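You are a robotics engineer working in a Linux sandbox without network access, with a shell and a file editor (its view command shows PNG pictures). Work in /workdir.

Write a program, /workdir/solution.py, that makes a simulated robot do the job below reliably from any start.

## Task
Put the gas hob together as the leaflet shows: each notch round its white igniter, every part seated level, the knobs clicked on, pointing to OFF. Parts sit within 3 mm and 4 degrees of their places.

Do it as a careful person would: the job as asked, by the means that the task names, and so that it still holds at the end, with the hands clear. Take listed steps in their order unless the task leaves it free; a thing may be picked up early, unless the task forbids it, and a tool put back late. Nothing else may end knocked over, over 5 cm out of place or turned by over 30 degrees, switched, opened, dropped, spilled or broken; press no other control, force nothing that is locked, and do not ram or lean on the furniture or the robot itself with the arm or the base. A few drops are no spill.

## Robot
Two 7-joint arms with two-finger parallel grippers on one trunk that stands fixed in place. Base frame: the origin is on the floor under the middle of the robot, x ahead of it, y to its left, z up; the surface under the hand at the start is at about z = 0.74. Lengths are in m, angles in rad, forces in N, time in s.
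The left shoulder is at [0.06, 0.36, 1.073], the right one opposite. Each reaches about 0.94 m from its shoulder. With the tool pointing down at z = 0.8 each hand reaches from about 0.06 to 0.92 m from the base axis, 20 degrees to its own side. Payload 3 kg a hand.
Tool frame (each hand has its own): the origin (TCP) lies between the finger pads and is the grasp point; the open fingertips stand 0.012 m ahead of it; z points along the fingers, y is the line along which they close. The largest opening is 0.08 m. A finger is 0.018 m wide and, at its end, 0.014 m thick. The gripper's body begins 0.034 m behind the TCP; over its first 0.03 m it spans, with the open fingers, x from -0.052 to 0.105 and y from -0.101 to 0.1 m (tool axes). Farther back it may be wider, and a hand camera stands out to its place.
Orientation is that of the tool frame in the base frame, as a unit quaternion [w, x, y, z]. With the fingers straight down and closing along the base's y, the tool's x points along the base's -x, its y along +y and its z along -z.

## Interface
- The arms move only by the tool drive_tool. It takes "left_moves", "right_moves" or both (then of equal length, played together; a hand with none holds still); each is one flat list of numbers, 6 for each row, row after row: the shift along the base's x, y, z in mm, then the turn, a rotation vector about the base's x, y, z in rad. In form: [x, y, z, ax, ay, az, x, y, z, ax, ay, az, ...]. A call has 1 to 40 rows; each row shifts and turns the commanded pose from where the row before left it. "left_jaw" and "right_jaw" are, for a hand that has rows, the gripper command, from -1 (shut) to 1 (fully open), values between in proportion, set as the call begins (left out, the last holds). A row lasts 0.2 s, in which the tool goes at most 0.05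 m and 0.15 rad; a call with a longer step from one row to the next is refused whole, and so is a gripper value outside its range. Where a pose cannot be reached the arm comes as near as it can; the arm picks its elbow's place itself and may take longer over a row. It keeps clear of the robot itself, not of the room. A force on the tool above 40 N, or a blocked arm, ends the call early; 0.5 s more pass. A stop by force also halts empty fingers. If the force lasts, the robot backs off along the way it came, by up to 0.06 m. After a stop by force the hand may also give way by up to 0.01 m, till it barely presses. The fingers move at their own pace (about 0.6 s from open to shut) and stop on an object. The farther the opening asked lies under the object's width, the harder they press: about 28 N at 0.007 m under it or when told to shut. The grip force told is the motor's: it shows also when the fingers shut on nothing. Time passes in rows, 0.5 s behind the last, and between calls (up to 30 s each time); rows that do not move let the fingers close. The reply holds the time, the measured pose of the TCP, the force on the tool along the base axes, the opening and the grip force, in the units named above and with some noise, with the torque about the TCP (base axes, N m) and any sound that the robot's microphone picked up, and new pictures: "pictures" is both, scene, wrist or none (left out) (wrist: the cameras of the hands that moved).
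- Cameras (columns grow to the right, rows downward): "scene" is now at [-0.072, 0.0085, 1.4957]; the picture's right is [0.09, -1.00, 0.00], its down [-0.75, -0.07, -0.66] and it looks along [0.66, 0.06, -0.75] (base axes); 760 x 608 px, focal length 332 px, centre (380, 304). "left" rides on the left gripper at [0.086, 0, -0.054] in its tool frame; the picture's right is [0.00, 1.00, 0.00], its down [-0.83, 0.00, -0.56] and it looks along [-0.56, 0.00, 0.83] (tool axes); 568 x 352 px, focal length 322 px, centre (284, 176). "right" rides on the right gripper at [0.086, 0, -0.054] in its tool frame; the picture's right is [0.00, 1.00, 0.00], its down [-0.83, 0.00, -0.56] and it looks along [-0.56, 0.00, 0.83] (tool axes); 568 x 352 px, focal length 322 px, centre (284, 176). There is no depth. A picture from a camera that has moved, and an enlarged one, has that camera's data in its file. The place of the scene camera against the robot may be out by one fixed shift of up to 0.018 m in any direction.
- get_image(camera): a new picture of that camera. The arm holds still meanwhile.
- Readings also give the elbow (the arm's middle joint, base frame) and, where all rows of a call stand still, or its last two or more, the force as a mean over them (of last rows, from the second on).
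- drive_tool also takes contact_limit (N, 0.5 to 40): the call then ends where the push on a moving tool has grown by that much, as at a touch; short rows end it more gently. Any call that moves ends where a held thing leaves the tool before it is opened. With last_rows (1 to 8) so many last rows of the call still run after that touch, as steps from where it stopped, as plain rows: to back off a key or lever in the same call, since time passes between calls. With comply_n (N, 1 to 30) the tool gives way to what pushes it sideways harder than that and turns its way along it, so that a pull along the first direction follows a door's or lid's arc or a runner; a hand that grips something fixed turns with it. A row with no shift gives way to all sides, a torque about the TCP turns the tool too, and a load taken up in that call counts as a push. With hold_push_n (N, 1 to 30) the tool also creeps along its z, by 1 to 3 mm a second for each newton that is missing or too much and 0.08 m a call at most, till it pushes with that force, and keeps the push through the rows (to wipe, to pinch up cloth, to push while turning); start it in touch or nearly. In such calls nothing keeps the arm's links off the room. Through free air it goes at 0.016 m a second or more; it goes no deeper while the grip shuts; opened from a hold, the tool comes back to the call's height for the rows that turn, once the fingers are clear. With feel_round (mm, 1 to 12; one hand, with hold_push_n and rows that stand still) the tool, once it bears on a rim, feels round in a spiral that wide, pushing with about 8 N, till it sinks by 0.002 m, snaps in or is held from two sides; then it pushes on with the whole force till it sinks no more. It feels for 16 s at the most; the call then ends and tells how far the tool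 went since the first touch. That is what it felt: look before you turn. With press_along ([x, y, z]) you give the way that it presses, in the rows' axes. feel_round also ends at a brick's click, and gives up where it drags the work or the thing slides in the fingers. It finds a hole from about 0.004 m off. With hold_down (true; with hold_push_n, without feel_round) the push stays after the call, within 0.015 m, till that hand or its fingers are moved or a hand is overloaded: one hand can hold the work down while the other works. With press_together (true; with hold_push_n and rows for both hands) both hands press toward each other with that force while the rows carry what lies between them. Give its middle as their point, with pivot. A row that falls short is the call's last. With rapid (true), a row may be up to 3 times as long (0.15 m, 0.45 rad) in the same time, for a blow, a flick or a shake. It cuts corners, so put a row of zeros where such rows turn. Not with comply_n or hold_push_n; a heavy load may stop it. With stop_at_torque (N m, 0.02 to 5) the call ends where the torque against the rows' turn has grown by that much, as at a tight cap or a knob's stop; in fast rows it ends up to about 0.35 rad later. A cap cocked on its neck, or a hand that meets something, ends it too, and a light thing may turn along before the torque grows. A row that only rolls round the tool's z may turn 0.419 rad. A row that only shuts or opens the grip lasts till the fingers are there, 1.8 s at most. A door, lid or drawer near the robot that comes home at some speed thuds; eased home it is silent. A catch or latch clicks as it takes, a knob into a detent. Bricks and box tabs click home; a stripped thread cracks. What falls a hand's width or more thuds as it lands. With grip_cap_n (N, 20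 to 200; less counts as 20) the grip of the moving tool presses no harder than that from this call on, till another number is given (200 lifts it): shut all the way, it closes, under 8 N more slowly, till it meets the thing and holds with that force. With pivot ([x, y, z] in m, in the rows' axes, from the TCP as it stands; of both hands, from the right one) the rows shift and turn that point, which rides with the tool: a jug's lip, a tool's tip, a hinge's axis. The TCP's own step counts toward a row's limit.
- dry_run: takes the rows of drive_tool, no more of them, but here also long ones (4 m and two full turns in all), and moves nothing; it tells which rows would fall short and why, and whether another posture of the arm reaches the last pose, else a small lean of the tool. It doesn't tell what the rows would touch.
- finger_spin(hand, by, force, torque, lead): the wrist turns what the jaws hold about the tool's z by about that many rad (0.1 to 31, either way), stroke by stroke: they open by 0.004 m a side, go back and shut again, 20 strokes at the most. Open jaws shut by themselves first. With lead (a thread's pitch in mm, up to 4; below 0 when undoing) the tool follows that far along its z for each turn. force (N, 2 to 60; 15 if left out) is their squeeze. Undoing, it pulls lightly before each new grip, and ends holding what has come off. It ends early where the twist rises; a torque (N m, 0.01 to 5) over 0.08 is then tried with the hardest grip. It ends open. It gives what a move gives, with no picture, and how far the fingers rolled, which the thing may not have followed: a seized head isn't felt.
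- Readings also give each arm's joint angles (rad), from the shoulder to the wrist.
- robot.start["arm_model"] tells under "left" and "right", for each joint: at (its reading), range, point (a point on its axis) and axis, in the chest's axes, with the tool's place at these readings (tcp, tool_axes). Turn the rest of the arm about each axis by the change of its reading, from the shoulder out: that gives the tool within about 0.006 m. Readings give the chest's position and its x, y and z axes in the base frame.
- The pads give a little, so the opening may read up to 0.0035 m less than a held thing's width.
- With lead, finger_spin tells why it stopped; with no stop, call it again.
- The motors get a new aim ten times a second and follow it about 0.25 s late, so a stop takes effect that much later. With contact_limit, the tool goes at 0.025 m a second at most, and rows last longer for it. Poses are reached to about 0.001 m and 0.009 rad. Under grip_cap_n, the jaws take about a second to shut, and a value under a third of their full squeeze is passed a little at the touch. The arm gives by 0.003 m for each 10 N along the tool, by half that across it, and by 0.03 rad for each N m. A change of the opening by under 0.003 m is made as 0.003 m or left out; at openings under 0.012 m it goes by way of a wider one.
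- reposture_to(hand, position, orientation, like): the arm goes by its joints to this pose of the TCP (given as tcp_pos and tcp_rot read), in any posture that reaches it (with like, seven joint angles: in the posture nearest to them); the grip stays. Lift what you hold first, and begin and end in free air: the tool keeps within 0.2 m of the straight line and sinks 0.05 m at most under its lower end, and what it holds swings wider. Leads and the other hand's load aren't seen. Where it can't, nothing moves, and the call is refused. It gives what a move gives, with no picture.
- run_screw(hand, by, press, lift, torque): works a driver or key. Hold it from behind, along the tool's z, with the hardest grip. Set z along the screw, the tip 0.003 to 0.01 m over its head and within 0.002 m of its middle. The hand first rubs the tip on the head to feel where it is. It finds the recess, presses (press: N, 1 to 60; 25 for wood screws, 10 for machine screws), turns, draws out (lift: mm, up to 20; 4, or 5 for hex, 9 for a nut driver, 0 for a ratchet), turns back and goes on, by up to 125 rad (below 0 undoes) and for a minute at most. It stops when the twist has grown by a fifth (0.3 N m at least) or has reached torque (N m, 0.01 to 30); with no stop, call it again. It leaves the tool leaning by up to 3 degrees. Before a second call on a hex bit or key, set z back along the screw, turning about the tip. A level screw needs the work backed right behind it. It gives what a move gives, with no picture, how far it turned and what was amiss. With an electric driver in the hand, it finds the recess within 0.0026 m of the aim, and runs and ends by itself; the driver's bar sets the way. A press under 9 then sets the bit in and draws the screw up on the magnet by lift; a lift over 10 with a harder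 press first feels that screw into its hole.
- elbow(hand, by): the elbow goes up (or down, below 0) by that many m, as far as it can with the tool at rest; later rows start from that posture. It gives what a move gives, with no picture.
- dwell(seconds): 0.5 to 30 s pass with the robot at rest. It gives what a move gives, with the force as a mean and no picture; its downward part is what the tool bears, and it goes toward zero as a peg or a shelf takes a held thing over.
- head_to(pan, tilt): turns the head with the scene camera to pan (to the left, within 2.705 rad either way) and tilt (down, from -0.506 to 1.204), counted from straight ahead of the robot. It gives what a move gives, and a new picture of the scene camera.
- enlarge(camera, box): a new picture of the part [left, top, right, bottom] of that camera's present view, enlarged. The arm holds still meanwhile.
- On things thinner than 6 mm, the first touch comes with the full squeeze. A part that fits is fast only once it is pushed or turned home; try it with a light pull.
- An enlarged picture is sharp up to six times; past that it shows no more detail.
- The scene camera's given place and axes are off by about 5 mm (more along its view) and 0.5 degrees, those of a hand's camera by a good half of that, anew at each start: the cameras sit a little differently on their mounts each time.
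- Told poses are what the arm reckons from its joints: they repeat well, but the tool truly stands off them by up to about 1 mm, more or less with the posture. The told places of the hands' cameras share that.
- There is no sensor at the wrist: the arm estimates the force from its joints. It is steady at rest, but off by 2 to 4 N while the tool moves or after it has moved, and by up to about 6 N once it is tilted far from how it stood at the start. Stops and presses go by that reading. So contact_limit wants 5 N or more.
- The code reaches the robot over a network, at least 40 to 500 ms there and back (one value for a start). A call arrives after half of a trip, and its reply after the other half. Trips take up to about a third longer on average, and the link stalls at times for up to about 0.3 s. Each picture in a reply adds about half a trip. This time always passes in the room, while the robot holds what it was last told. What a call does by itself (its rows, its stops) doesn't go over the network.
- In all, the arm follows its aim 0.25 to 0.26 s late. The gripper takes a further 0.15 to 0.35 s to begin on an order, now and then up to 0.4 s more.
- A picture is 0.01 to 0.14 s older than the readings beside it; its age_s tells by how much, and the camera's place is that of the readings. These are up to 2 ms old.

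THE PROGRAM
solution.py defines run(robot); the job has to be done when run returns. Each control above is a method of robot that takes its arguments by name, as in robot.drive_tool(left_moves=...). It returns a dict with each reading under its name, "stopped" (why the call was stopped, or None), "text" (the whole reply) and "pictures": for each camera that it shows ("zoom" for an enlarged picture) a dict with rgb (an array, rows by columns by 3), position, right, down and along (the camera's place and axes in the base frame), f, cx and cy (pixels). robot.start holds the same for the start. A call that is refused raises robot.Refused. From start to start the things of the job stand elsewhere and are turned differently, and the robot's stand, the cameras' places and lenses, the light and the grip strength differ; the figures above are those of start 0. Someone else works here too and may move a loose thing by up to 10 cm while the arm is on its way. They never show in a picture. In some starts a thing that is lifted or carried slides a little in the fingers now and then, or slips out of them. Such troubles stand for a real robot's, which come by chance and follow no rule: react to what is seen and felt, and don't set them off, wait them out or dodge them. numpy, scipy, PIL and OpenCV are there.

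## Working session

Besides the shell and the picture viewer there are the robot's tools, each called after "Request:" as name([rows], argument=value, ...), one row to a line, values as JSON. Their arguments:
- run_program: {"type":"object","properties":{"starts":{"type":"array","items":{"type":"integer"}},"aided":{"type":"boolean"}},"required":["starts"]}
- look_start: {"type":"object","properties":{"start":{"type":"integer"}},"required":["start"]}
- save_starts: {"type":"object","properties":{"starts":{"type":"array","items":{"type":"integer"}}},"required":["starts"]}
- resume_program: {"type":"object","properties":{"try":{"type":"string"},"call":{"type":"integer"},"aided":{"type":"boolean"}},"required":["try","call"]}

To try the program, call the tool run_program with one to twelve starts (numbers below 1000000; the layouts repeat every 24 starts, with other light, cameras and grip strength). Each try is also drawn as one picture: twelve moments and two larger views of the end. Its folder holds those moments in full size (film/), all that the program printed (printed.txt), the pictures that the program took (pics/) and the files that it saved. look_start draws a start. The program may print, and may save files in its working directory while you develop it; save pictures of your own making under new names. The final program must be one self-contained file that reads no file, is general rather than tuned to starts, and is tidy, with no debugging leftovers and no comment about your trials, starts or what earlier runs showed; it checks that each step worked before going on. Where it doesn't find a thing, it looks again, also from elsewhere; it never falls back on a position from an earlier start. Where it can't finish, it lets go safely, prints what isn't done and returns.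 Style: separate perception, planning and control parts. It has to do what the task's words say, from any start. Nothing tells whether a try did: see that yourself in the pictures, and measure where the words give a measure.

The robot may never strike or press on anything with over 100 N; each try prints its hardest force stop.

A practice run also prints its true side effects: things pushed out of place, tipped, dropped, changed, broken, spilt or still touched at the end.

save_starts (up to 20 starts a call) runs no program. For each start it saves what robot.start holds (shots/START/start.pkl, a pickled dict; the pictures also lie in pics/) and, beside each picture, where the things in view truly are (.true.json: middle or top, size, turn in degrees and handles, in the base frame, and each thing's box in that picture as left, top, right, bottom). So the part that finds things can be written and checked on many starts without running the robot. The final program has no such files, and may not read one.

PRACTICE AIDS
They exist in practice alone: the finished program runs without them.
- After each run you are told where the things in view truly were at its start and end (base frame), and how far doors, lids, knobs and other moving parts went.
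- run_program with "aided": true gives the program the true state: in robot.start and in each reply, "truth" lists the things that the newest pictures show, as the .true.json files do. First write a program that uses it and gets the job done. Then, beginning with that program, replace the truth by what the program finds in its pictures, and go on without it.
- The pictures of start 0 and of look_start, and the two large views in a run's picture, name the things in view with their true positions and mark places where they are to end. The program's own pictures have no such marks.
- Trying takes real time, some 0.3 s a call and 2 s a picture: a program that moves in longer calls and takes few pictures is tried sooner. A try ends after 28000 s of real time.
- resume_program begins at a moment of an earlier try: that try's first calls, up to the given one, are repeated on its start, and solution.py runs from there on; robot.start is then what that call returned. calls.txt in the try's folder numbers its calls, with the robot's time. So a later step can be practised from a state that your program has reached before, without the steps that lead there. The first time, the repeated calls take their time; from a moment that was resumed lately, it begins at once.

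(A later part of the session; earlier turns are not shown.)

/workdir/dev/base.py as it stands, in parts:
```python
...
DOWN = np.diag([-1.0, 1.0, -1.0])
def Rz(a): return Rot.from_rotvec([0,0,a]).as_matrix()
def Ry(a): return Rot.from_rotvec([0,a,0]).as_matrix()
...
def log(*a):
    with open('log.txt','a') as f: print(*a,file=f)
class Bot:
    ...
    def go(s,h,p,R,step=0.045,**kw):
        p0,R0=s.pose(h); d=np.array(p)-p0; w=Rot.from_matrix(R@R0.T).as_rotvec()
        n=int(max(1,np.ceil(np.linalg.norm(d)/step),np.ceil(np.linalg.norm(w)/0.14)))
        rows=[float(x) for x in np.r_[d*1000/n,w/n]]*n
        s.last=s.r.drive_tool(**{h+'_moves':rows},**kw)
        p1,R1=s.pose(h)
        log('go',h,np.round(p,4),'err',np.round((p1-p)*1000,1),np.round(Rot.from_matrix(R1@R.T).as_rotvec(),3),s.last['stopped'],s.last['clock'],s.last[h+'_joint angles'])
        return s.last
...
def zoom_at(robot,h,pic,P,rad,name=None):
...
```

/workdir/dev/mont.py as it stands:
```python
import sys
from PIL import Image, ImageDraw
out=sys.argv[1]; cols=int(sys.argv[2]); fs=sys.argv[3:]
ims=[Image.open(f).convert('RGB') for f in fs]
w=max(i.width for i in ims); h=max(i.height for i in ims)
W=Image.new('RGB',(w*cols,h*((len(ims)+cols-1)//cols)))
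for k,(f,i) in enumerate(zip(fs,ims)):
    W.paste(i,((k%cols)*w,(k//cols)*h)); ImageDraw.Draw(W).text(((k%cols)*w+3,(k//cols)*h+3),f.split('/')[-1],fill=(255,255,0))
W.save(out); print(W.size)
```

```bash
cd /workdir/runs/007_start0; grep -v "^go" log.txt | cut -c1-230; grep -n "^go right" log.txt | cut -c1-150 | head -14; python3 ../../dev/mont.py /tmp/a.png 3 held12.png held13.png held1.png held2.png held15.png held0.png
```

```text
large pan support open 0.0068 27.7 [-1.6, 0.4, -0.1] [-1.0, 0.3, -0.1]
  held 0.0068 [-1.6, -0.5, -6.5] [-0.02, 0.01, 0.04] [0.4788, 0.4451, 0.8449] [0.003, -0.055, 0.998, 0.002]
   [{'name': 'large pan support', 'centre': [0.514, 0.449, 0.812], 'size': [0.202, 0.202, 0.055], 'yaw': -84.0, 'tilt': 8, 'foot_top_z': [0.771, 0.853]}]
small pan support open 0.0068 28.4 [-0.8, 0.4, 0.4] [-0.8, 0.0, 0.3]
  held 0.0068 [-0.6, 0.2, -6.0] [-0.16, 0.01, -0.05] [0.8143, 0.4389, 0.8453] [-0.001, -0.183, 0.983, -0.001]
   [{'name': 'small pan support', 'centre': [0.844, 0.45, 0.818], 'size': [0.172, 0.172, 0.055], 'yaw': -69.0, 'tilt': 0, 'foot_top_z': [0.79, 0.846]}, {'name': 'small pan support', 'centre': [0.909, -0.244, 0.768], 'size': [0.172
brass flame ring open 0.013 27.9 [-1.0, -1.8, 1.3] [-0.6, -1.0, 0.0]
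  held 0.013 [-0.6, -0.2, -2.2] [0.09, -0.15, 0.03] [0.7808, 0.7033, 0.8108] [0.001, 0.002, 1.0, 0.002]
   [{'name': 'brass flame ring', 'centre': [0.781, 0.656, 0.797], 'size': [0.108, 0.108, 0.016], 'yaw': -101.0, 'tilt': 0, 'foot_top_z': [0.789, 0.806]}]
black ring cap open 0.0205 27.8 [-1.3, -0.2, 0.7] [-1.1, 0.2, 0.6]
  held 0.0205 [-1.2, 0.6, -2.2] [-0.01, -0.32, -0.04] [0.6357, 0.7359, 0.8059] [-0.001, 0.002, 1.0, 0.0]
   [{'name': 'black ring cap', 'centre': [0.635, 0.691, 0.795], 'size': [0.112, 0.112, 0.011], 'yaw': -100.0, 'tilt': 0, 'foot_top_z': [0.789, 0.801]}]
coffee pot ring open 0.0056 27.2 [-0.6, 0.1, -0.7] [-0.8, 0.0, -0.7]
  held 0.005 [-0.3, 0.0, -2.2] [0.09, -0.13, -0.03] [0.4819, 0.681, 0.8061] [0.0, -0.001, 1.0, 0.001]
   [{'name': 'coffee pot ring', 'centre': [0.482, 0.642, 0.791], 'size': [0.082, 0.082, 0.012], 'yaw': -86.0, 'tilt': 1, 'foot_top_z': [0.784, 0.799]}]
wok burner base open 0.0328 0.0 [-0.5, 0.6, -0.4] [-4.0, 0.3, 11.2]
  held 0.0328 [0.6, 0.9, -2.1] [0.07, 0.06, 0.07] [0.6636, -0.2293, 0.8155] [0.0, -0.001, 1.0, 0.002]
   [{'name': 'wok burner base', 'centre': [0.664, -0.231, 0.752], 'size': [0.124, 0.122, 0.024], 'yaw': -58.0, 'tilt': 0, 'foot_top_z': [0.74, 0.764]}]
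large burner crown open 0.0297 28.0 [1.1, 1.7, -0.4] [0.7, 1.2, -0.6]
  held 0.0297 [-0.2, 0.1, -2.7] [0.06, -0.05, 0.27] [0.6396, -0.3657, 0.814] [-0.002, 0.001, 1.0, -0.001]
   [{'name': 'large burner crown', 'centre': [0.639, -0.364, 0.75], 'size': [0.076, 0.075, 0.02], 'yaw': -129.0, 'tilt': 0, 'foot_top_z': [0.74, 0.76]}]
large burner cap open 0.0297 27.8 [-2.5, -0.6, 21.0] [-5.8, 2.2, 22.6]
  held 0.0297 [1.2, -0.2, -2.2] [0.07, 0.07, 0.11] [0.7609, -0.4329, 0.7921] [-0.001, 0.0, 1.0, -0.001]
   [{'name': 'large burner cap', 'centre': [0.765, -0.434, 0.746], 'size': [0.068, 0.068, 0.012], 'yaw': -95.0, 'tilt': 0, 'foot_top_z': [0.74, 0.752]}]
brass inner crown open 0.0297 28.2 [0.0, 1.3, 0.7] [-0.4, 1.4, 0.4]
  held 0.0297 [-0.2, 0.3, -3.4] [0.12, 0.05, 0.12] [0.4738, -0.2, 0.8121] [-0.001, 0.436, 0.9, 0.001]
   [{'name': 'brass inner crown', 'centre': [0.474, -0.2, 0.749], 'size': [0.038, 0.038, 0.019], 'yaw': -64.0, 'tilt': 0, 'foot_top_z': [0.74, 0.759]}]
knob bezel open 0.0297 27.8 [-0.4, 0.7, 2.1] [-0.4, 0.1, -1.5]
  held 0.0297 [0.0, 1.2, -2.6] [-0.17, 0.02, 0.19] [0.4158, -0.3054, 0.8034] [0.0, 0.003, 1.0, 0.001]
   [{'name': 'knob bezel', 'centre': [0.416, -0.306, 0.744], 'size': [0.046, 0.046, 0.008], 'yaw': -108.0, 'tilt': 0, 'foot_top_z': [0.74, 0.748]}, {'name': 'knob bezel', 'centre': [0.429, -0.408, 0.744], 'size': [0.046, 0.046, 0.
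control knob open 0.0295 27.4 [-2.5, 1.7, 0.7] [-2.4, 1.5, 0.8]
  held 0.0295 [-0.7, 1.0, -3.0] [-0.04, -0.01, 0.24] [0.5375, -0.3317, 0.8093] [-0.001, -0.002, 1.0, 0.0]
   [{'name': 'control knob', 'centre': [0.539, -0.331, 0.751], 'size': [0.037, 0.037, 0.023], 'yaw': -73.0, 'tilt': 0, 'foot_top_z': [0.74, 0.763]}]
1:go right [ 0.5  -0.45  1.05] err [-0.2  0.5  0.1] [0. 0. 0.] None 2.2 [-0.079, -0.272, -0.119, 2.424, -0.038, 0.988, -0.171]
47:go right [ 0.664 -0.23   0.87 ] err [-1.3 -1.4  0.1] [0. 0. 0.] None 100.9 [0.154, 0.473, 0.059, 1.965, -0.04, 0.703, 0.237]
48:go right [ 0.664 -0.23   0.786] err [ 0.7 -0.1  0.3] [0. 0. 0.] None 102.2 [0.164, 0.649, 0.047, 1.932, -0.054, 0.562, 0.246]
49:go right [ 0.664 -0.23   0.766] err [ 1.4 -0.7  5.3] [-0.006 -0.008 -0.002] None 103.7 [0.173, 0.684, 0.038, 1.923, -0.063, 0.532, 0.257]
51:go right [ 0.664 -0.23   0.816] err [-0.4  0.7 -0.7] [0.004 0.002 0.002] None 108.9 [0.161, 0.586, 0.054, 1.95, -0.044, 0.607, 0.239]
54:go right [ 0.664  -0.23    0.7665] err [1.1 0.6 0.4] [-0.006  0.     0.002] None 115.0 [0.173, 0.695, 0.038, 1.915, -0.058, 0.534, 0.251]
55:go right [ 0.664 -0.23   0.87 ] err [-1.3 -0.3 -1.2] [ 0.006 -0.002 -0.006] None 117.7 [0.159, 0.475, 0.056, 1.969, -0.033, 0.696, 0.239]
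56:go right [ 0.64  -0.365  0.87 ] err [0.6 0.4 0.7] [-0.002  0.    -0.002] None 119.3 [-0.017, 0.386, 0.009, 2.11, -0.009, 0.646, 0.0]
57:go right [ 0.64  -0.365  0.784] err [ 0.7 -0.3  0.3] [-0.004  0.004  0.008] None 120.6 [-0.016, 0.578, 0.005, 2.079, -0.016, 0.49, -0.003]
58:go right [ 0.64  -0.365  0.764] err [ 0.3  0.  16.3] [-0.002  0.006  0.008] stopped in row 2 (right hand): the force on the tool passed its limit a
60:go right [ 0.64  -0.365  0.814] err [-0.5 -0.6  0.2] [-0.002  0.004 -0.002] None 126.6 [-0.017, 0.504, 0.007, 2.101, -0.01, 0.539, 0.0]
63:go right [ 0.64   -0.365   0.7645] err [ 2.6 -0.1 11.8] [ 0.    -0.012 -0.002] stopped in row 5 (right hand): the force on the tool passed its limi
64:go right [ 0.64  -0.365  0.87 ] err [ 0.2  0.5 -1.3] [-0.002  0.     0.   ] None 140.1 [-0.017, 0.389, 0.009, 2.112, -0.009, 0.642, 0.0]
65:go right [ 0.764 -0.434  0.87 ] err [ 0.2 -0.5 -0.1] [0.002 0.004 0.   ] None 141.7 [-0.099, 0.723, -0.007, 1.532, 0.007, 0.892, -0.11]
(1704, 704)
```

View /tmp/a.png

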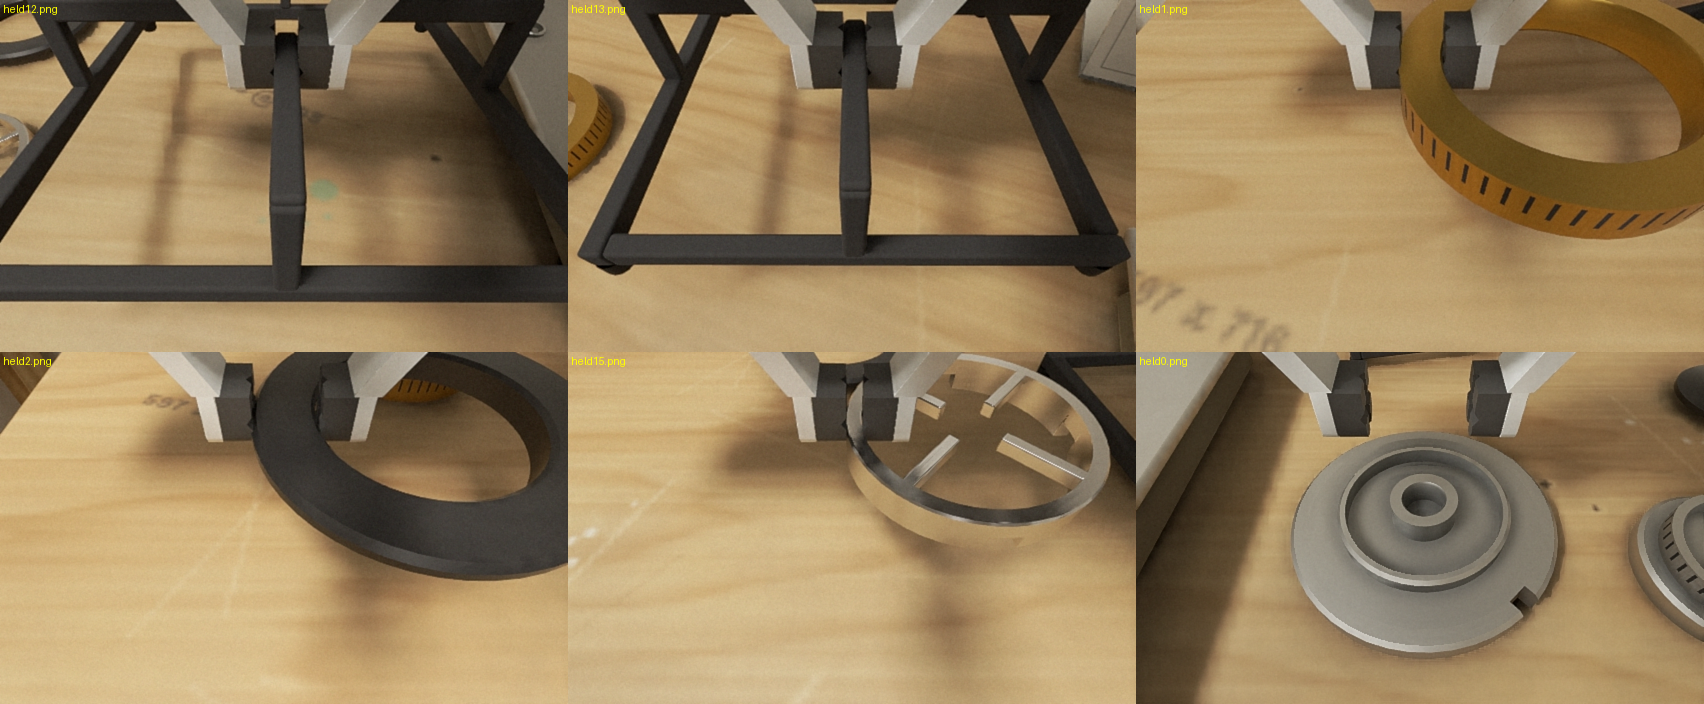

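```bash
cd /workdir
cat dev/base.py > solution.py; cat >> solution.py <<'E'
def run(robot):
    b=Bot(robot)
    T=robot.start['truth']
    b.go('right',[0.5,-0.45,1.05],DOWN)
    def test(h,k,off,z,op,yaw,name,**grip):
        o=T[k]; R=Rz(yaw)@DOWN; P=np.r_[o['centre'][:2],0.74+z]+Rz(yaw)@np.r_[off,0]
        b.go(h,np.r_[P[:2],0.87],R,**{h+'_jaw':op/0.04-1})
        b.go(h,P+[0,0,0.02],R)
        b.go(h,P,R,step=0.01,contact_limit=8)
        f0=robot.dwell(seconds=0.5)[h+'_force']
        b.last=r=robot.drive_tool(**{h+'_moves':[0]*18},**grip)
        log(name,'open',r[h+'_opening'],r[h+'_finger_force'],r[h+'_force'],f0,r['text'][-200:].split('\n')[-1])
        r=b.go(h,P+[0,0,0.06],R,step=0.01)
        for i in range(2):
            r=robot.dwell(seconds=4); log('  held',r[h+'_opening'],r[h+'_finger_force'],r[h+'_force'],r[h+'_wrist_torque'],r[h+'_tcp_pos'],r[h+'_tcp_rot'])
            r=robot.get_image(camera=h); cv2.imwrite(f'held{name}.png',r['pictures'][h]['rgb'][::-1,::-1,::-1])
            log('  ',[(t['centre'],t['yaw'],t['tilt'],t['foot_top_z']) for t in r['truth'] if t['name']==o['name']])
        b.go(h,P+[0,0,0.0005],R,step=0.01,contact_limit=15)
        b.last=robot.drive_tool(**{h+'_moves':[0]*18,h+'_jaw':op/0.04-1},grip_cap_n=200)
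        b.go(h,np.r_[P[:2],0.87],R)
        T[k]=[t for t in robot.get_image(camera=h)['truth'] if t['name']==o['name']][0]
    test('left',12,[-0.04,0],0.055,0.025,np.radians(6),'cap60',left_jaw=-1,grip_cap_n=60)
    test('left',12,[-0.04,0],0.055,0.025,np.radians(6),'cap150',left_jaw=-1,grip_cap_n=150)
    test('left',12,[-0.037,0],0.0535,0.025,np.radians(6),'near',left_jaw=-1)
    test('left',12,[0,0],0.055,0.022,np.radians(6),'expand',left_jaw=0.042/0.04-1)
    b.go('left',[0.5,0.55,1.05],DOWN)
    for i,yaw in enumerate((0,np.pi/2)):
        P=np.array([0.55,-0.05,1.2])
        r=b.go('right',P,Rz(yaw)@Ry(0)@DOWN)
        if i==0: robot.head_to(pan=-0.08,tilt=0.4)
        r=robot.get_image(camera='scene')
        zoom_at(robot,'scene',r['pictures']['scene'],P+[0,0,0.09],0.14,f'hand{i}')
E
```

```text
(no output)
```

Request:
run_program(starts=[0], aided=true)

```text
start 0: the program ran to its end; ended at 128 s after 65 calls; force stops 0; side effects: none; picture: runs/008_start0/film.png
truly, at the start (base frame, m): wok burner base middle [0.664, -0.23, 0.752], turned -58.0 degrees; brass flame ring middle [0.781, 0.656, 0.748], turned -101.0 degrees; black ring cap middle [0.636, 0.69, 0.745], turned -100.0 degrees; brass inner crown middle [0.474, -0.2, 0.749], turned -64.0 degrees; wok burner cap middle [0.502, -0.269, 0.746], turned -93.0 degrees; large burner crown middle [0.64, -0.365, 0.75], turned -128.0 degrees; large burner cap middle [0.764, -0.434, 0.746], turned -95.0 degrees; small burner crown middle [0.615, -0.474, 0.75], turned -120.0 degrees; small burner cap middle [0.901, -0.4, 0.746], turned -93.0 degrees; knob bezel middle [0.416, -0.306, 0.744], turned -108.0 degrees; knob bezel middle [0.429, -0.408, 0.744], turned -94.0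 degrees; knob bezel middle [0.434, -0.491, 0.744], turned -108.0 degrees; large pan support middle [0.518, 0.449, 0.768], turned -84.0 degrees; small pan support middle [0.844, 0.451, 0.768], turned -69.0 degrees; small pan support middle [0.909, -0.244, 0.768], turned -78.0 degrees; coffee pot ring middle [0.483, 0.642, 0.746], turned -89.0 degrees
truly, at the end (base frame, m): wok burner base middle [0.664, -0.23, 0.752], turned -58.0 degrees; brass flame ring middle [0.781, 0.656, 0.748], turned -101.0 degrees; black ring cap middle [0.636, 0.69, 0.745], turned -100.0 degrees; brass inner crown middle [0.474, -0.2, 0.749], turned -64.0 degrees; wok burner cap middle [0.502, -0.269, 0.746], turned -93.0 degrees; large burner crown middle [0.64, -0.365, 0.75], turned -128.0 degrees; large burner cap middle [0.764, -0.434, 0.746], turned -95.0 degrees; small burner crown middle [0.615, -0.474, 0.75], turned -120.0 degrees; small burner cap middle [0.901, -0.4, 0.746], turned -93.0 degrees; knob bezel middle [0.416, -0.306, 0.744], turned -108.0 degrees; knob bezel middle [0.429, -0.408, 0.744], turned -94.0 degrees; knob bezel middle [0.434, -0.491, 0.744], turned -108.0 degrees; large pan support middle [0.516, 0.445, 0.768], turned -85.0 degrees; small pan support middle [0.844, 0.451, 0.768], turned -69.0 degrees; small pan support middle [0.909, -0.244, 0.768], turned -78.0 degrees; coffee pot ring middle [0.483, 0.642, 0.746], turned -89.0 degrees
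```

```bash
cd /workdir/runs/008_start0; grep -v "^go" log.txt | cut -c1-200; python3 ../../dev/mont.py /tmp/a.png 2 hand0.png hand1.png; ls pics/*zoom.json; cat pics/*zoom.json; tail -2 log.txt
```

```text
cap60 open 0.0068 27.8 [-0.9, 0.2, 0.2] [-1.0, -0.1, -0.3] head pan, tilt: [0.093, 0.85]
  held 0.0068 28.4 [-1.7, 0.1, -6.9] [-0.01, 0.0, -0.02] [0.4786, 0.4451, 0.8554] [0.001, -0.052, 0.999, 0.002]
   [([0.516, 0.449, 0.825], -84.0, 5, [0.789, 0.861])]
  held 0.0068 27.5 [-1.7, 0.2, -6.8] [0.0, 0.0, -0.04] [0.4786, 0.4451, 0.8554] [0.001, -0.052, 0.999, 0.002]
   [([0.515, 0.449, 0.824], -84.0, 5, [0.787, 0.862])]
cap150 open 0.0068 27.4 [-0.4, 0.1, 0.1] [-0.1, -0.3, 0.0] head pan, tilt: [0.093, 0.85]
  held 0.0068 28.1 [-1.4, -0.3, -7.1] [0.04, 0.02, -0.07] [0.4766, 0.4435, 0.8547] [-0.001, -0.054, 0.999, -0.001]
   [([0.515, 0.447, 0.823], -84.0, 4, [0.788, 0.858])]
  held 0.0068 27.7 [-1.2, -0.3, -7.1] [0.02, 0.04, -0.07] [0.4766, 0.4435, 0.8547] [-0.001, -0.054, 0.999, -0.001]
   [([0.515, 0.447, 0.823], -84.0, 5, [0.787, 0.859])]
near open 0.0068 27.8 [-1.0, 0.2, 0.8] [-0.7, 0.3, 0.8] head pan, tilt: [0.093, 0.85]
  held 0.0068 28.0 [-0.6, 0.1, -6.7] [-0.05, 0.16, -0.01] [0.4806, 0.4444, 0.8534] [-0.002, -0.051, 0.999, 0.0]
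   [([0.516, 0.448, 0.825], -84.0, 5, [0.788, 0.861])]
  held 0.0068 28.0 [-0.7, 0.1, -6.7] [-0.05, 0.13, -0.02] [0.4806, 0.4444, 0.8534] [-0.002, -0.051, 0.999, 0.0]
   [([0.516, 0.448, 0.825], -84.0, 5, [0.788, 0.861])]
expand open 0.0338 0.0 [-2.8, -1.0, 3.8] [-0.2, 0.8, -0.5] head pan, tilt: [0.093, 0.85]
  held 0.0338 0.0 [-1.0, 0.4, -7.9] [0.0, -0.13, -0.07] [0.5165, 0.448, 0.8534] [0.0, -0.051, 0.999, -0.001]
   [([0.516, 0.447, 0.826], -85.0, 0, [0.799, 0.854])]
  held 0.0338 0.1 [-1.0, 0.4, -7.9] [-0.02, -0.14, -0.06] [0.5165, 0.448, 0.8534] [0.0, -0.051, 0.999, -0.001]
   [([0.516, 0.447, 0.826], -85.0, 0, [0.799, 0.854])]
(1520, 608)
pics/082_zoom.json
pics/085_zoom.json
{"position": [-0.0519, -0.0088, 1.5426], "right": [-0.0786, -0.9969, 0.0], "down": [-0.3885, 0.0307, -0.9209], "along": [0.9181, -0.0724, -0.3897], "f": 1419.7, "cx": 395.0, "cy": 312.6, "age_s": 0.035}{"position": [-0.0519, -0.0088, 1.5426], "right": [-0.0786, -0.9969, 0.0], "down": [-0.3885, 0.0306, -0.9209], "along": [0.9181, -0.0724, -0.3897], "f": 1419.7, "cx": 395.0, "cy": 312.6, "age_s": 0.028}go right [ 0.55 -0.05  1.2 ] err [-1.2 -2.   0.1] [0. 0. 0.] None 120.1 [0.236, 0.051, 0.337, 1.679, -0.016, 1.415, 0.574]
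go right [ 0.55 -0.05  1.2 ] err [0.1 0.8 0.1] [-0.001  0.004 -0.003] None 126.7 [0.209, 0.065, 0.368, 1.662, -0.023, 1.424, -0.988]
```

View /tmp/a.png

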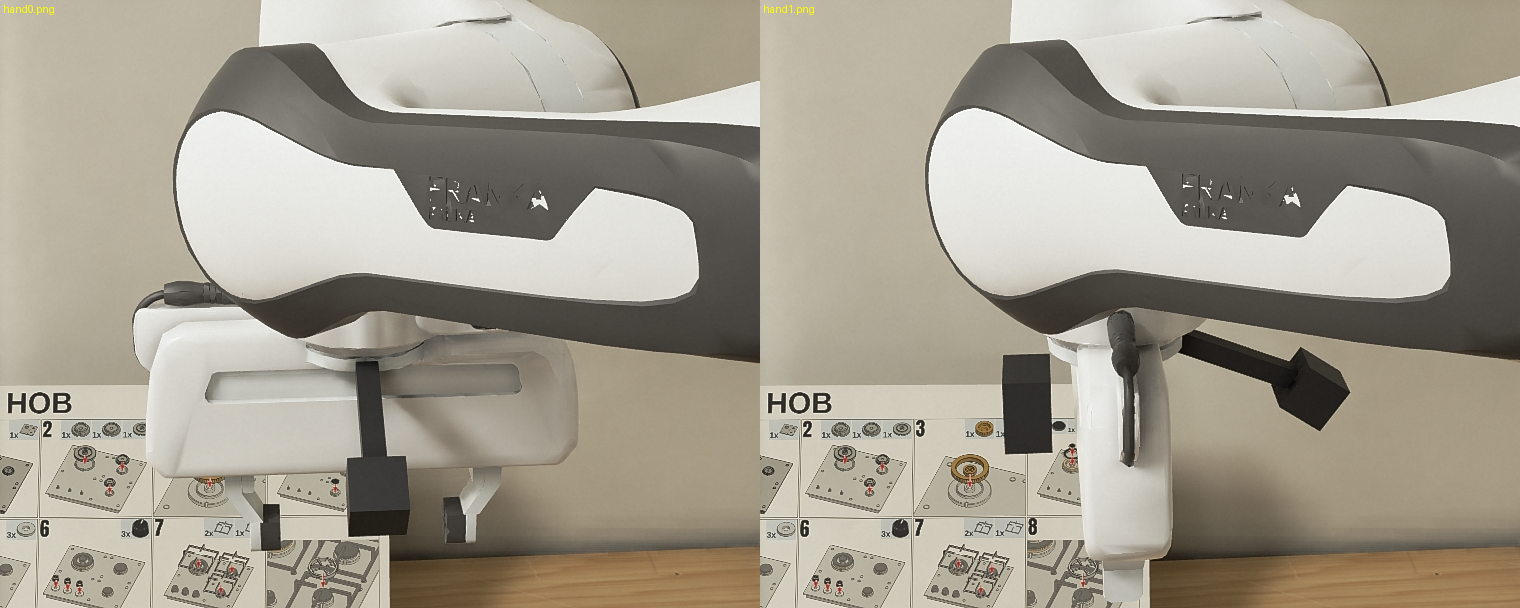

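```bash
cd /workdir
mkdir -p src; cat > src/0_head.py <<'E'
"""Puts a three-burner gas hob together in the order of its leaflet.

The file has five parts: the shapes of the kit and of the hand, perception,
planning, control, and the job that ties them together. Lengths are in metres
unless a name or a comment says millimetres; poses are 4 x 4 matrices.
"""
from dataclasses import dataclass
from functools import lru_cache

import cv2
import numpy as np
from scipy import ndimage
from scipy.optimize import least_squares
from scipy.spatial.transform import Rotation

MM = 0.001
DEG = np.pi / 180
UP = np.array([0.0, 0.0, 1.0])


def shift(x=0.0, y=0.0, z=0.0):
    pose = np.eye(4)
    pose[:3, 3] = x, y, z
    return pose


def turn(x=0.0, y=0.0, z=0.0):
    pose = np.eye(4)
    pose[:3, :3] = Rotation.from_rotvec([x, y, z]).as_matrix()
    return pose


def inverse(pose):
    return np.linalg.inv(pose)


def apply(pose, points):
    return np.asarray(points) @ pose[:3, :3].T + pose[:3, 3]


def nudged(pose, step):
    """The pose shifted by step[:3] and turned about its origin by step[3:], in base axes."""
    result = turn(*step[3:]) @ pose
    result[:3, 3] = pose[:3, 3] + step[:3]
    return result


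def difference(goal, pose):
    """The step that nudges pose onto goal."""
    rotation = Rotation.from_matrix(goal[:3, :3] @ pose[:3, :3].T)
    return np.r_[goal[:3, 3] - pose[:3, 3], rotation.as_rotvec()]


def yaw_of(pose):
    return np.arctan2(pose[1, 0] - pose[0, 1], pose[0, 0] + pose[1, 1])


def tilt_of(pose):
    return np.arccos(np.clip(pose[2, 2], -1, 1))


def levelled(pose):
    return shift(*pose[:3, 3]) @ turn(z=yaw_of(pose))


def wrapped(angle, period=2 * np.pi):
    return (angle + period / 2) % period - period / 2


E
cat > src/1_kit.py <<'E'
# ---------------------------------------------------------------------------
# Shapes of the kit and of the hand
# ---------------------------------------------------------------------------

class Shape:
    """Solids (boxes and turned bodies) and the edges that show on them; built in mm."""

    def __init__(self):
        self.points = np.zeros((0, 3))
        self.tangents = np.zeros((0, 3))
        self.boxes = []
        self.lathes = []

    def add_edges(self, points, tangents):
        self.points = np.r_[self.points, points * MM]
        self.tangents = np.r_[self.tangents, tangents]
        return self

    def circles(self, *circles, at=(0, 0), gap=0):
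        """Circles (radius, height), each broken by a gap of that width on its -x side."""
        for radius, height in circles:
            count = int(np.clip(4 * radius, 20, 120))
            angle = (np.arange(count) + 0.5) * 2 * np.pi / count
            cos, sin = np.cos(angle), np.sin(angle)
            keep = (cos > 0) | (abs(radius * sin) >= gap / 2)
            points = np.c_[at[0] + radius * cos, at[1] + radius * sin, np.full(count, height)]
            self.add_edges(points[keep], np.c_[-sin, cos, 0 * cos][keep])
        return self

    def line(self, start, end, spacing=2.5):
        start, span = np.array(start, float), np.subtract(end, start)
        length = np.linalg.norm(span)
        count = max(2, round(length / spacing))
        share = (np.arange(count)[:, None] + 0.5) / count
        return self.add_edges(start + share * span, np.tile(span / length, (count, 1)))

    def box(self, low, high):
        self.boxes.append((np.array(low) * MM, np.array(high) * MM, np.eye(4)))
        return self

    def lathe(self, top, bottom=None, at=(0, 0)):
        """A turned body between two outlines of (radius, height), listed from the axis out."""
        top = np.array(top, float) * MM
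        bottom = top[[0, -1]] * [1, 0] if bottom is None else np.array(bottom, float) * MM
        self.lathes.append((np.array(at) * MM, top.T, bottom.T))
        return self

    def fourfold(self):
        """Repeats the edges and boxes made so far at each quarter turn."""
        turns = [turn(z=k * np.pi / 2) for k in range(4)]
        self.points = np.concatenate([apply(t, self.points) for t in turns])
        self.tangents = np.concatenate([apply(t, self.tangents) for t in turns])
        self.boxes = [(low, high, t @ frame) for t in turns for low, high, frame in self.boxes]
        return self

    def hides(self, points, eye):
        """Which of the points lie behind a solid as seen from the eye."""
        rays = eye - points
        length = np.linalg.norm(rays, axis=1)
        rays /= length[:, None]
        rays[abs(rays) < 1e-9] = 1e-9
        hidden = np.zeros(len(points), bool)
        for low, high, frame in self.boxes:
            origin, way = points @ frame[:3, :3], rays @ frame[:3, :3] + 1e-12
            a, b = (low + 0.3 * MM - origin) / way, (high - 0.3 * MM - origin) / way
            enter, leave = np.minimum(a, b).max(1), np.maximum(a, b).min(1)
            hidden |= (leave > np.maximum(enter, 0.5 * MM)) & (enter < length)
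        for at, top, bottom in self.lathes:
            a = (bottom[1].min() - points[:, 2]) / rays[:, 2]
            b = (top[1].max() - points[:, 2]) / rays[:, 2]
            enter = np.maximum(np.minimum(a, b), 0.7 * MM)
            leave = np.minimum(np.maximum(a, b), length)
            march = enter[:, None] + (leave - enter)[:, None] * np.linspace(0, 1, 20) ** 1.5
            probe = points[:, None] + march[..., None] * rays[:, None]
            r, z = np.hypot(probe[..., 0] - at[0], probe[..., 1] - at[1]), probe[..., 2]
            inside = ((z < np.interp(r, *top, left=-1, right=-1) - 0.1 * MM)
                      & (z > np.interp(r, *bottom)))
            hidden |= inside.any(1) & (leave > enter)
        return hidden


def notch_edges(radius, height):
    """The rim notch that takes the igniter; it opens towards -x."""
    shape, back, half = Shape(), 8 - radius, NOTCH / 2
    mouth = -np.sqrt(radius ** 2 - half ** 2)
    for y in (-half, half):
        shape.line((back, y, height), (mouth + 2, y, height), 0.6)
        shape.line((mouth, y, 0.5), (mouth, y, height - 2), 0.6)
    return shape.line((back, -half, height), (back, half, height), 1)


def wok_base_shape():
    return (Shape().circles((62, 10.4), (60, 12), gap=NOTCH + 2)
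            .circles((39, 18.3), (37.5, 20), (35.5, 20), (15, 24), (10, 24), (15, 12))
            .lathe([(0, 12), (62, 12)], [(0, 0), (62, 0)])
            .lathe([(35.5, 20), (37.5, 20), (39, 18.3)], [(35.5, 12), (39, 12)])
            .lathe([(9, 23), (10, 24), (15, 24)], [(9, 12), (15, 12)]))


def crown_shape(r):
    return (Shape().circles((r, 8.4), (r - 2, 10), gap=NOTCH + 2)
            .circles((r - 8, 20), (r - 12, 20), (7, 13))
            .lathe([(0, 13), (r - 13, 13), (r - 13, 19), (r - 12, 20), (r - 8, 20),
                    (r - 8, 10), (r - 2, 10), (r, 8.4)]))


def cap_shape(r):
    return (Shape().circles((r, 9), (r, 5))
            .lathe([(0, 12), (r / 2, 11.3), (r - 2, 9.7), (r, 9)], [(0, 5), (r, 5)]))


def support_shape(half, tip):
    """A square frame on four feet, with an arm that reaches in from each side."""
    shape, outer, inner = Shape(), half + 4.5, half - 4.5
    shape.line((outer, -outer, 17), (outer, outer, 17), 4)
    shape.line((outer, -outer, 8), (outer, outer, 8), 4)
    shape.line((inner, -inner, 17), (inner, inner, 17), 4)
    shape.line((inner, -inner, 8), (inner, inner, 8), 4)
    for y in (-3.5, 3.5):
        shape.line((tip, y, 55), (outer, y, 55))
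        shape.line((tip, y, 45), (inner, y, 45))
        shape.line((outer, y, 17), (outer, y, 55))
    shape.line((tip, -3.5, 55), (tip, 3.5, 55), 1.5)
    shape.box((inner, -outer, 8), (outer, outer, 17))
    shape.box((tip, -3.5, 45), (outer, 3.5, 55))
    shape.box((inner, -3.5, 17), (outer, 3.5, 45))
    return shape.fourfold()


NOTCH = 11
SEATS = {"wok": (85, 100, 62), "large": (105, -115, 38), "small": (-95, -115, 31)}
SPINDLES = [(-149, 170), (-149, 100), (-149, 30)]
IGNITER_TURN = 10 * DEG
PLATE = (200, 215, 40)


def hob_shape():
    """The hob, with its origin in the middle of the plate's top and the knobs towards -x."""
    shape, (x, y, depth) = Shape(), PLATE
    for sign in (-1, 1):
        shape.line((sign * x, -y, 0), (sign * x, y, 0), 6)
        shape.line((-x, sign * y, 0), (x, sign * y, 0), 6)
    shape.box((-x, -y, -depth), (x, y, 0))
    for name, (x, y, r) in SEATS.items():
        shape.circles((r - 4.7, 0.2), (r - 8.8, 8.5), (r - 10.4, 10), (r - 14, 10),
                      (r - 18, 2.6), at=(x, y))
        shape.lathe([(0, 2.6), (r - 18, 2.6), (r - 14, 10), (r - 10.4, 10), (r - 8.8, 8.5)],
                    at=(x, y))
        shape.lathe([(0, 20), (2.5, 20)], at=(x - (r - 2) * np.cos(IGNITER_TURN),
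                                              y - (r - 2) * np.sin(IGNITER_TURN)))
        half = 95 if name == "wok" else 80
        for at in [(x + dx, y + dy) for dx in (-half, half) for dy in (-half, half)]:
            shape.circles((6.3, 3), (8.3, 2), (8.3, 0), at=at)
            shape.lathe([(6.3, 3), (7.5, 3), (8.3, 2)], at=at)
    for x, y in SPINDLES:
        shape.circles((8.5, 0), (8.5, 6), (7, 7.5), (2.9, 21), at=(x, y))
        shape.circles((3, 0), at=(x + 30, y))
        shape.lathe([(0, 22), (3, 21), (3, 7.5), (7, 7.5), (8.5, 6)], at=(x, y))
    return shape


E
cat > src/2_perception.py <<'E'
# ---------------------------------------------------------------------------
# Perception
# ---------------------------------------------------------------------------

class View:
    """A picture and its camera; mount is the camera's true pose in its told frame."""

    def __init__(self, picture, mount, screens=()):
        u, _, vt = np.linalg.svd(np.c_[picture["right"], picture["down"], picture["along"]])
        self.told = shift(*picture["position"])
        self.told[:3, :3] = u @ vt
        self.pose = self.told @ mount
        self.f = picture["f"]
        self.centre = np.array([picture["cx"], picture["cy"]]) - 0.5
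        self.rgb = picture["rgb"]
        self.size = np.array(self.rgb.shape[1::-1])
        self.screens = list(screens)
        self.log = np.log(cv2.GaussianBlur(self.rgb.astype(np.float32), (0, 0), 0.8) + 20)
        self.slope = [cv2.Sobel(self.log, -1, 1 - k, k, scale=1 / 8) for k in (0, 1)]
        self.grain = float(np.median(np.linalg.norm(self.slope[0][::3, ::3], axis=-1)))

    @property
    def eye(self):
        return self.pose[:3, 3]

    def project(self, points):
        """The pixels and depths of points."""
        local = (points - self.eye) @ self.pose[:3, :3]
        depth = np.maximum(local[..., 2], 1e-3)
        return self.centre + self.f * local[..., :2] / depth[..., None], depth

    def frames(self, pixels, border=2):
        return ((pixels >= border) & (pixels < self.size - 1 - border)).all(-1)

    def sees(self, points, screens=()):
        """Which points are in the picture and behind none of the (shape, pose) screens."""
        seen = self.frames(self.project(points)[0])
        for shape, pose in [*screens, *self.screens]:
            back = inverse(pose)
            seen[seen] = ~shape.hides(apply(back, points[seen]), apply(back, self.eye))
        return seen


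def sample(image, pixels):
    pixels = pixels.astype(np.float32)
    return cv2.remap(image, pixels[..., 0], pixels[..., 1], cv2.INTER_LINEAR,
                     borderMode=cv2.BORDER_REPLICATE)


class EdgeProbe:
    """The picture's edges near those of a shape, searched square to each of the latter."""

    def __init__(self, view, shape, pose, screens, span):
        points = apply(pose, shape.points)
        self.seen = view.sees(points, [(shape, pose), *screens])
        points = points[self.seen]
        pixels, depth = view.project(points)
        ahead = points + 0.1 * MM * shape.tangents[self.seen] @ pose[:3, :3].T
        along = view.project(ahead)[0] - pixels
        along /= np.linalg.norm(along, axis=1, keepdims=True) + 1e-12
        across = along[:, ::-1] * [1, -1]
        self.pixel = depth / view.f
        slant = ((pixels - view.centre) * across).sum(1) / view.f
        normal = np.c_[across, -slant] @ view.pose[:3, :3].T
        self.jacobian = np.c_[normal, np.cross(points - pose[:3, 3], normal)]
        self.offsets = np.zeros((len(points), 0))
        self.weights = np.zeros((len(points), 0))
        if len(points):
            self.find_edges(view, pixels, along, across, span)

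    def find_edges(self, view, pixels, along, across, span):
        reach = int(np.clip(span / np.median(self.pixel), 3, 150)) + 1
        line = pixels[:, None] + np.arange(-reach, reach + 1)[:, None] * across[:, None]
        gx, gy = [sum(sample(slope, line + k * along[:, None]) for k in (-1.5, 0, 1.5)) / 3
                  for slope in view.slope]
        square, askew = [np.linalg.norm(gx * way[:, None, :1] + gy * way[:, None, 1:], axis=-1)
                         for way in (across, along)]
        left, middle, right = square[:, :-2], square[:, 1:-1], square[:, 2:]
        strength = np.maximum(middle - 1.5 * askew[:, 1:-1] - 1.5 * view.grain, 0)
        strength *= (middle > left) & (middle >= right) & view.frames(line[:, 1:-1])
        fraction = 0.5 * (right - left) / np.maximum(2 * middle - left - right, 1e-9)
        best = np.argsort(-strength, axis=1)[:, :8]
        place = best + 1 - reach + np.take_along_axis(fraction.clip(-0.5, 0.5), best, 1)
        strength = np.take_along_axis(strength, best, 1)
        self.offsets = place * self.pixel[:, None]
        self.weights = strength / (strength + 0.01 + 2 * view.grain)

    def affinity(self, step, width):
        """How well each found edge matches its model edge, once that has moved by step."""
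        miss = self.offsets - (self.jacobian @ step)[:, None]
        width = np.maximum(width, 0.8 * self.pixel)[:, None]
        return self.weights * np.exp(-0.5 * (miss / width) ** 2), miss, width

    def scores(self, steps, width):
        """The summed match for each of many steps."""
        if not self.offsets.size:
            return np.zeros(len(steps))
        moves = self.jacobian @ steps.T
        pitch = width / 2
        count = int(abs(moves).max() / pitch) + 2
        miss = self.offsets[:, :, None] - np.arange(-count, count + 1) * pitch
        width = np.maximum(width, 0.8 * self.pixel)[:, None, None]
        table = (self.weights[:, :, None] * np.exp(-0.5 * (miss / width) ** 2)).max(1)
        return np.take_along_axis(table, np.rint(moves / pitch).astype(int) + count, 1).sum(0)


@dataclass
class Fit:
    pose: np.ndarray
    quality: float
    share: float


def fit(shape, pose, views, freedom, span=3 * MM, screens=()):
    """Moves the pose until the shape's edges lie on those in the views.

    freedom gives, for each of the six ways to move (base axes), by how much the given
    pose may be off; span is the reach of the first, exhaustive search over shifts.
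    The quality tells how well the visible edges matched, the share how many are visible.
    """
    first, freedom = pose, np.maximum(freedom, 1e-7)
    searched = freedom[:3] >= span / 2
    if searched.any():
        ticks = np.linspace(-span, span, 25 if searched.sum() < 3 else 15)
        grid = np.meshgrid(*[ticks if free else [0.0] for free in searched], 0, 0, 0)
        steps = np.stack(grid, -1).reshape(-1, 6)
        score = sum(EdgeProbe(view, shape, pose, screens, 1.6 * span)
                    .scores(steps, 0.7 * (ticks[1] - ticks[0])) for view in views)
        pose = nudged(pose, steps[np.argmax(score)])
    for widths in ((span / 3, span / 5), (span / 8, span / 12), (0.15 * MM, 0.1 * MM)):
        probes = [EdgeProbe(view, shape, pose, screens, 4 * widths[0]) for view in views]
        step, drift = np.zeros(6), difference(pose, first)
        for width in np.repeat(widths, 6):
            normal, pull = np.diag(freedom ** -2.0), -(drift + step) / freedom ** 2
            for probe in probes:
                match, miss, blur = probe.affinity(step, width)
                match *= 0.2 / (match.sum(1, keepdims=True) + 0.3) / blur ** 2
                normal += probe.jacobian.T @ (probe.jacobian * match.sum(1)[:, None])
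                pull += probe.jacobian.T @ (match * miss).sum(1)
            step += np.linalg.solve(normal, pull)
        pose = nudged(pose, step)
    match = np.concatenate([probe.affinity(step, 0.3 * MM)[0].max(1, initial=0)
                            for probe in probes])
    share = np.any([probe.seen for probe in probes], axis=0).mean()
    return Fit(pose, float(match.mean()) if len(match) else 0.0, float(share))


E
cat > dev/lib.py <<'E'
import glob,json,os,pickle,time,sys
_src=''.join(open(f).read() for f in sorted(glob.glob('/workdir/src/*.py')))
open('/tmp/_all.py','w').write(_src)
exec(compile(_src,'/tmp/_all.py','exec'))
np.set_printoptions(precision=4,suppress=True,linewidth=200)
def loadpic(path):
    j=json.load(open(path[:-4]+'.json')); j={k:np.array(v) if isinstance(v,list) else v for k,v in j.items()}
    j['rgb']=cv2.imread(path)[:,:,::-1].copy(); return j
def mount0(h):
    c=pickle.load(open('/workdir/dev/cal0.pkl','rb'))[h]; return shift(*c[:3])@turn(*c[3:6])
def overlay(view,items,scale=1,screens=()):
    im=cv2.resize(view.rgb[:,:,::-1],None,fx=scale,fy=scale,interpolation=cv2.INTER_CUBIC)
    for shape,pose in items:
        P=apply(pose,shape.points); s=view.sees(P,[(shape,pose),*screens]); uv=(view.project(P[s])[0]+0.5)*scale-0.5
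        for u,v in np.rint(uv).astype(int): im[max(v,0):v+1,max(u,0):u+1]=(0,255,0)
    return im
def desc(p): return '%.4f %.4f %.4f yaw %.2f tilt %.2f'%(*p[:3,3],yaw_of(p)/DEG,tilt_of(p)/DEG)
def refine(build,params,obs,freedom,width=0.5e-3,iters=4,fixed=()):
    """obs: list of [view,pose]; jointly fits shape parameters (mm) and per-view poses"""
    names=[k for k in params if k not in fixed]; params=dict(params)
    for it in range(iters):
        S=build(**params); dP=[]
        for k in names:
            S2=build(**{**params,k:params[k]+1e-4})
            if S2.points.shape!=S.points.shape: S2=build(**{**params,k:params[k]-1e-4}); dP.append((S.points-S2.points)/1e-4)
            else: dP.append((S2.points-S.points)/1e-4)
        dP=np.array(dP); n=len(names); N=n+6*len(obs); pr=[]
        for v,p in obs:
            e=EdgeProbe(v,S,p,(),4*width); Jp=np.einsum('kij,ij->ik',dP[:,e.seen]@p[:3,:3].T,e.jacobian[:,:3]); e.jacobian=np.c_[Jp,e.jacobian]; pr.append(e)
        x=np.zeros(N); w=width*(0.3/1)**(it/(iters-1))
        for _ in range(10):
            prior=np.r_[np.full(n,1/3.0**2),np.tile(np.maximum(freedom,1e-7)**-2.0,len(obs))]; H=np.diag(prior); g=-prior*x
            for i,e in enumerate(pr):
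                ix=np.r_[np.arange(n),n+6*i+np.arange(6)]
                m,miss,b=e.affinity(x[ix],w); m*=0.2/(m.sum(1,keepdims=True)+0.3)/b**2
                H[np.ix_(ix,ix)]+=e.jacobian.T@(e.jacobian*m.sum(1)[:,None]); g[ix]+=e.jacobian.T@(m*miss).sum(1)
            x+=np.linalg.solve(H,g)
        for k,d in zip(names,x): params[k]+=d
        for i,o in enumerate(obs): o[1]=nudged(o[1],x[n+6*i:n+6*i+6])
    sd=np.sqrt(np.diag(np.linalg.inv(H)))[:n]
    print(' '.join('%s=%.2f(%.2f)'%(k,params[k],s) for k,s in zip(names,sd)))
    return params
E
cat > /tmp/t3.py <<'E'
exec(open('/workdir/dev/lib.py').read())
H=hob_shape(); P=shift(0.6203,0.102,0.7805)
v=View(loadpic('/workdir/runs/006_start0/pics/008_left.png'),mount0('left'))
t=time.time(); f=fit(H,P,[v],[.003]*3+[.01]*3); print(time.time()-t,desc(f.pose),f.quality,f.share,v.grain)
cv2.imwrite('/tmp/a.png',overlay(v,[(H,f.pose)],3))
E
python3 /tmp/t3.py
```

```text
0.44855332374572754 0.6195 0.1017 0.7804 yaw -0.03 tilt 0.14 0.3947656214347964 0.7286798179059181 0.008424493484199047
```

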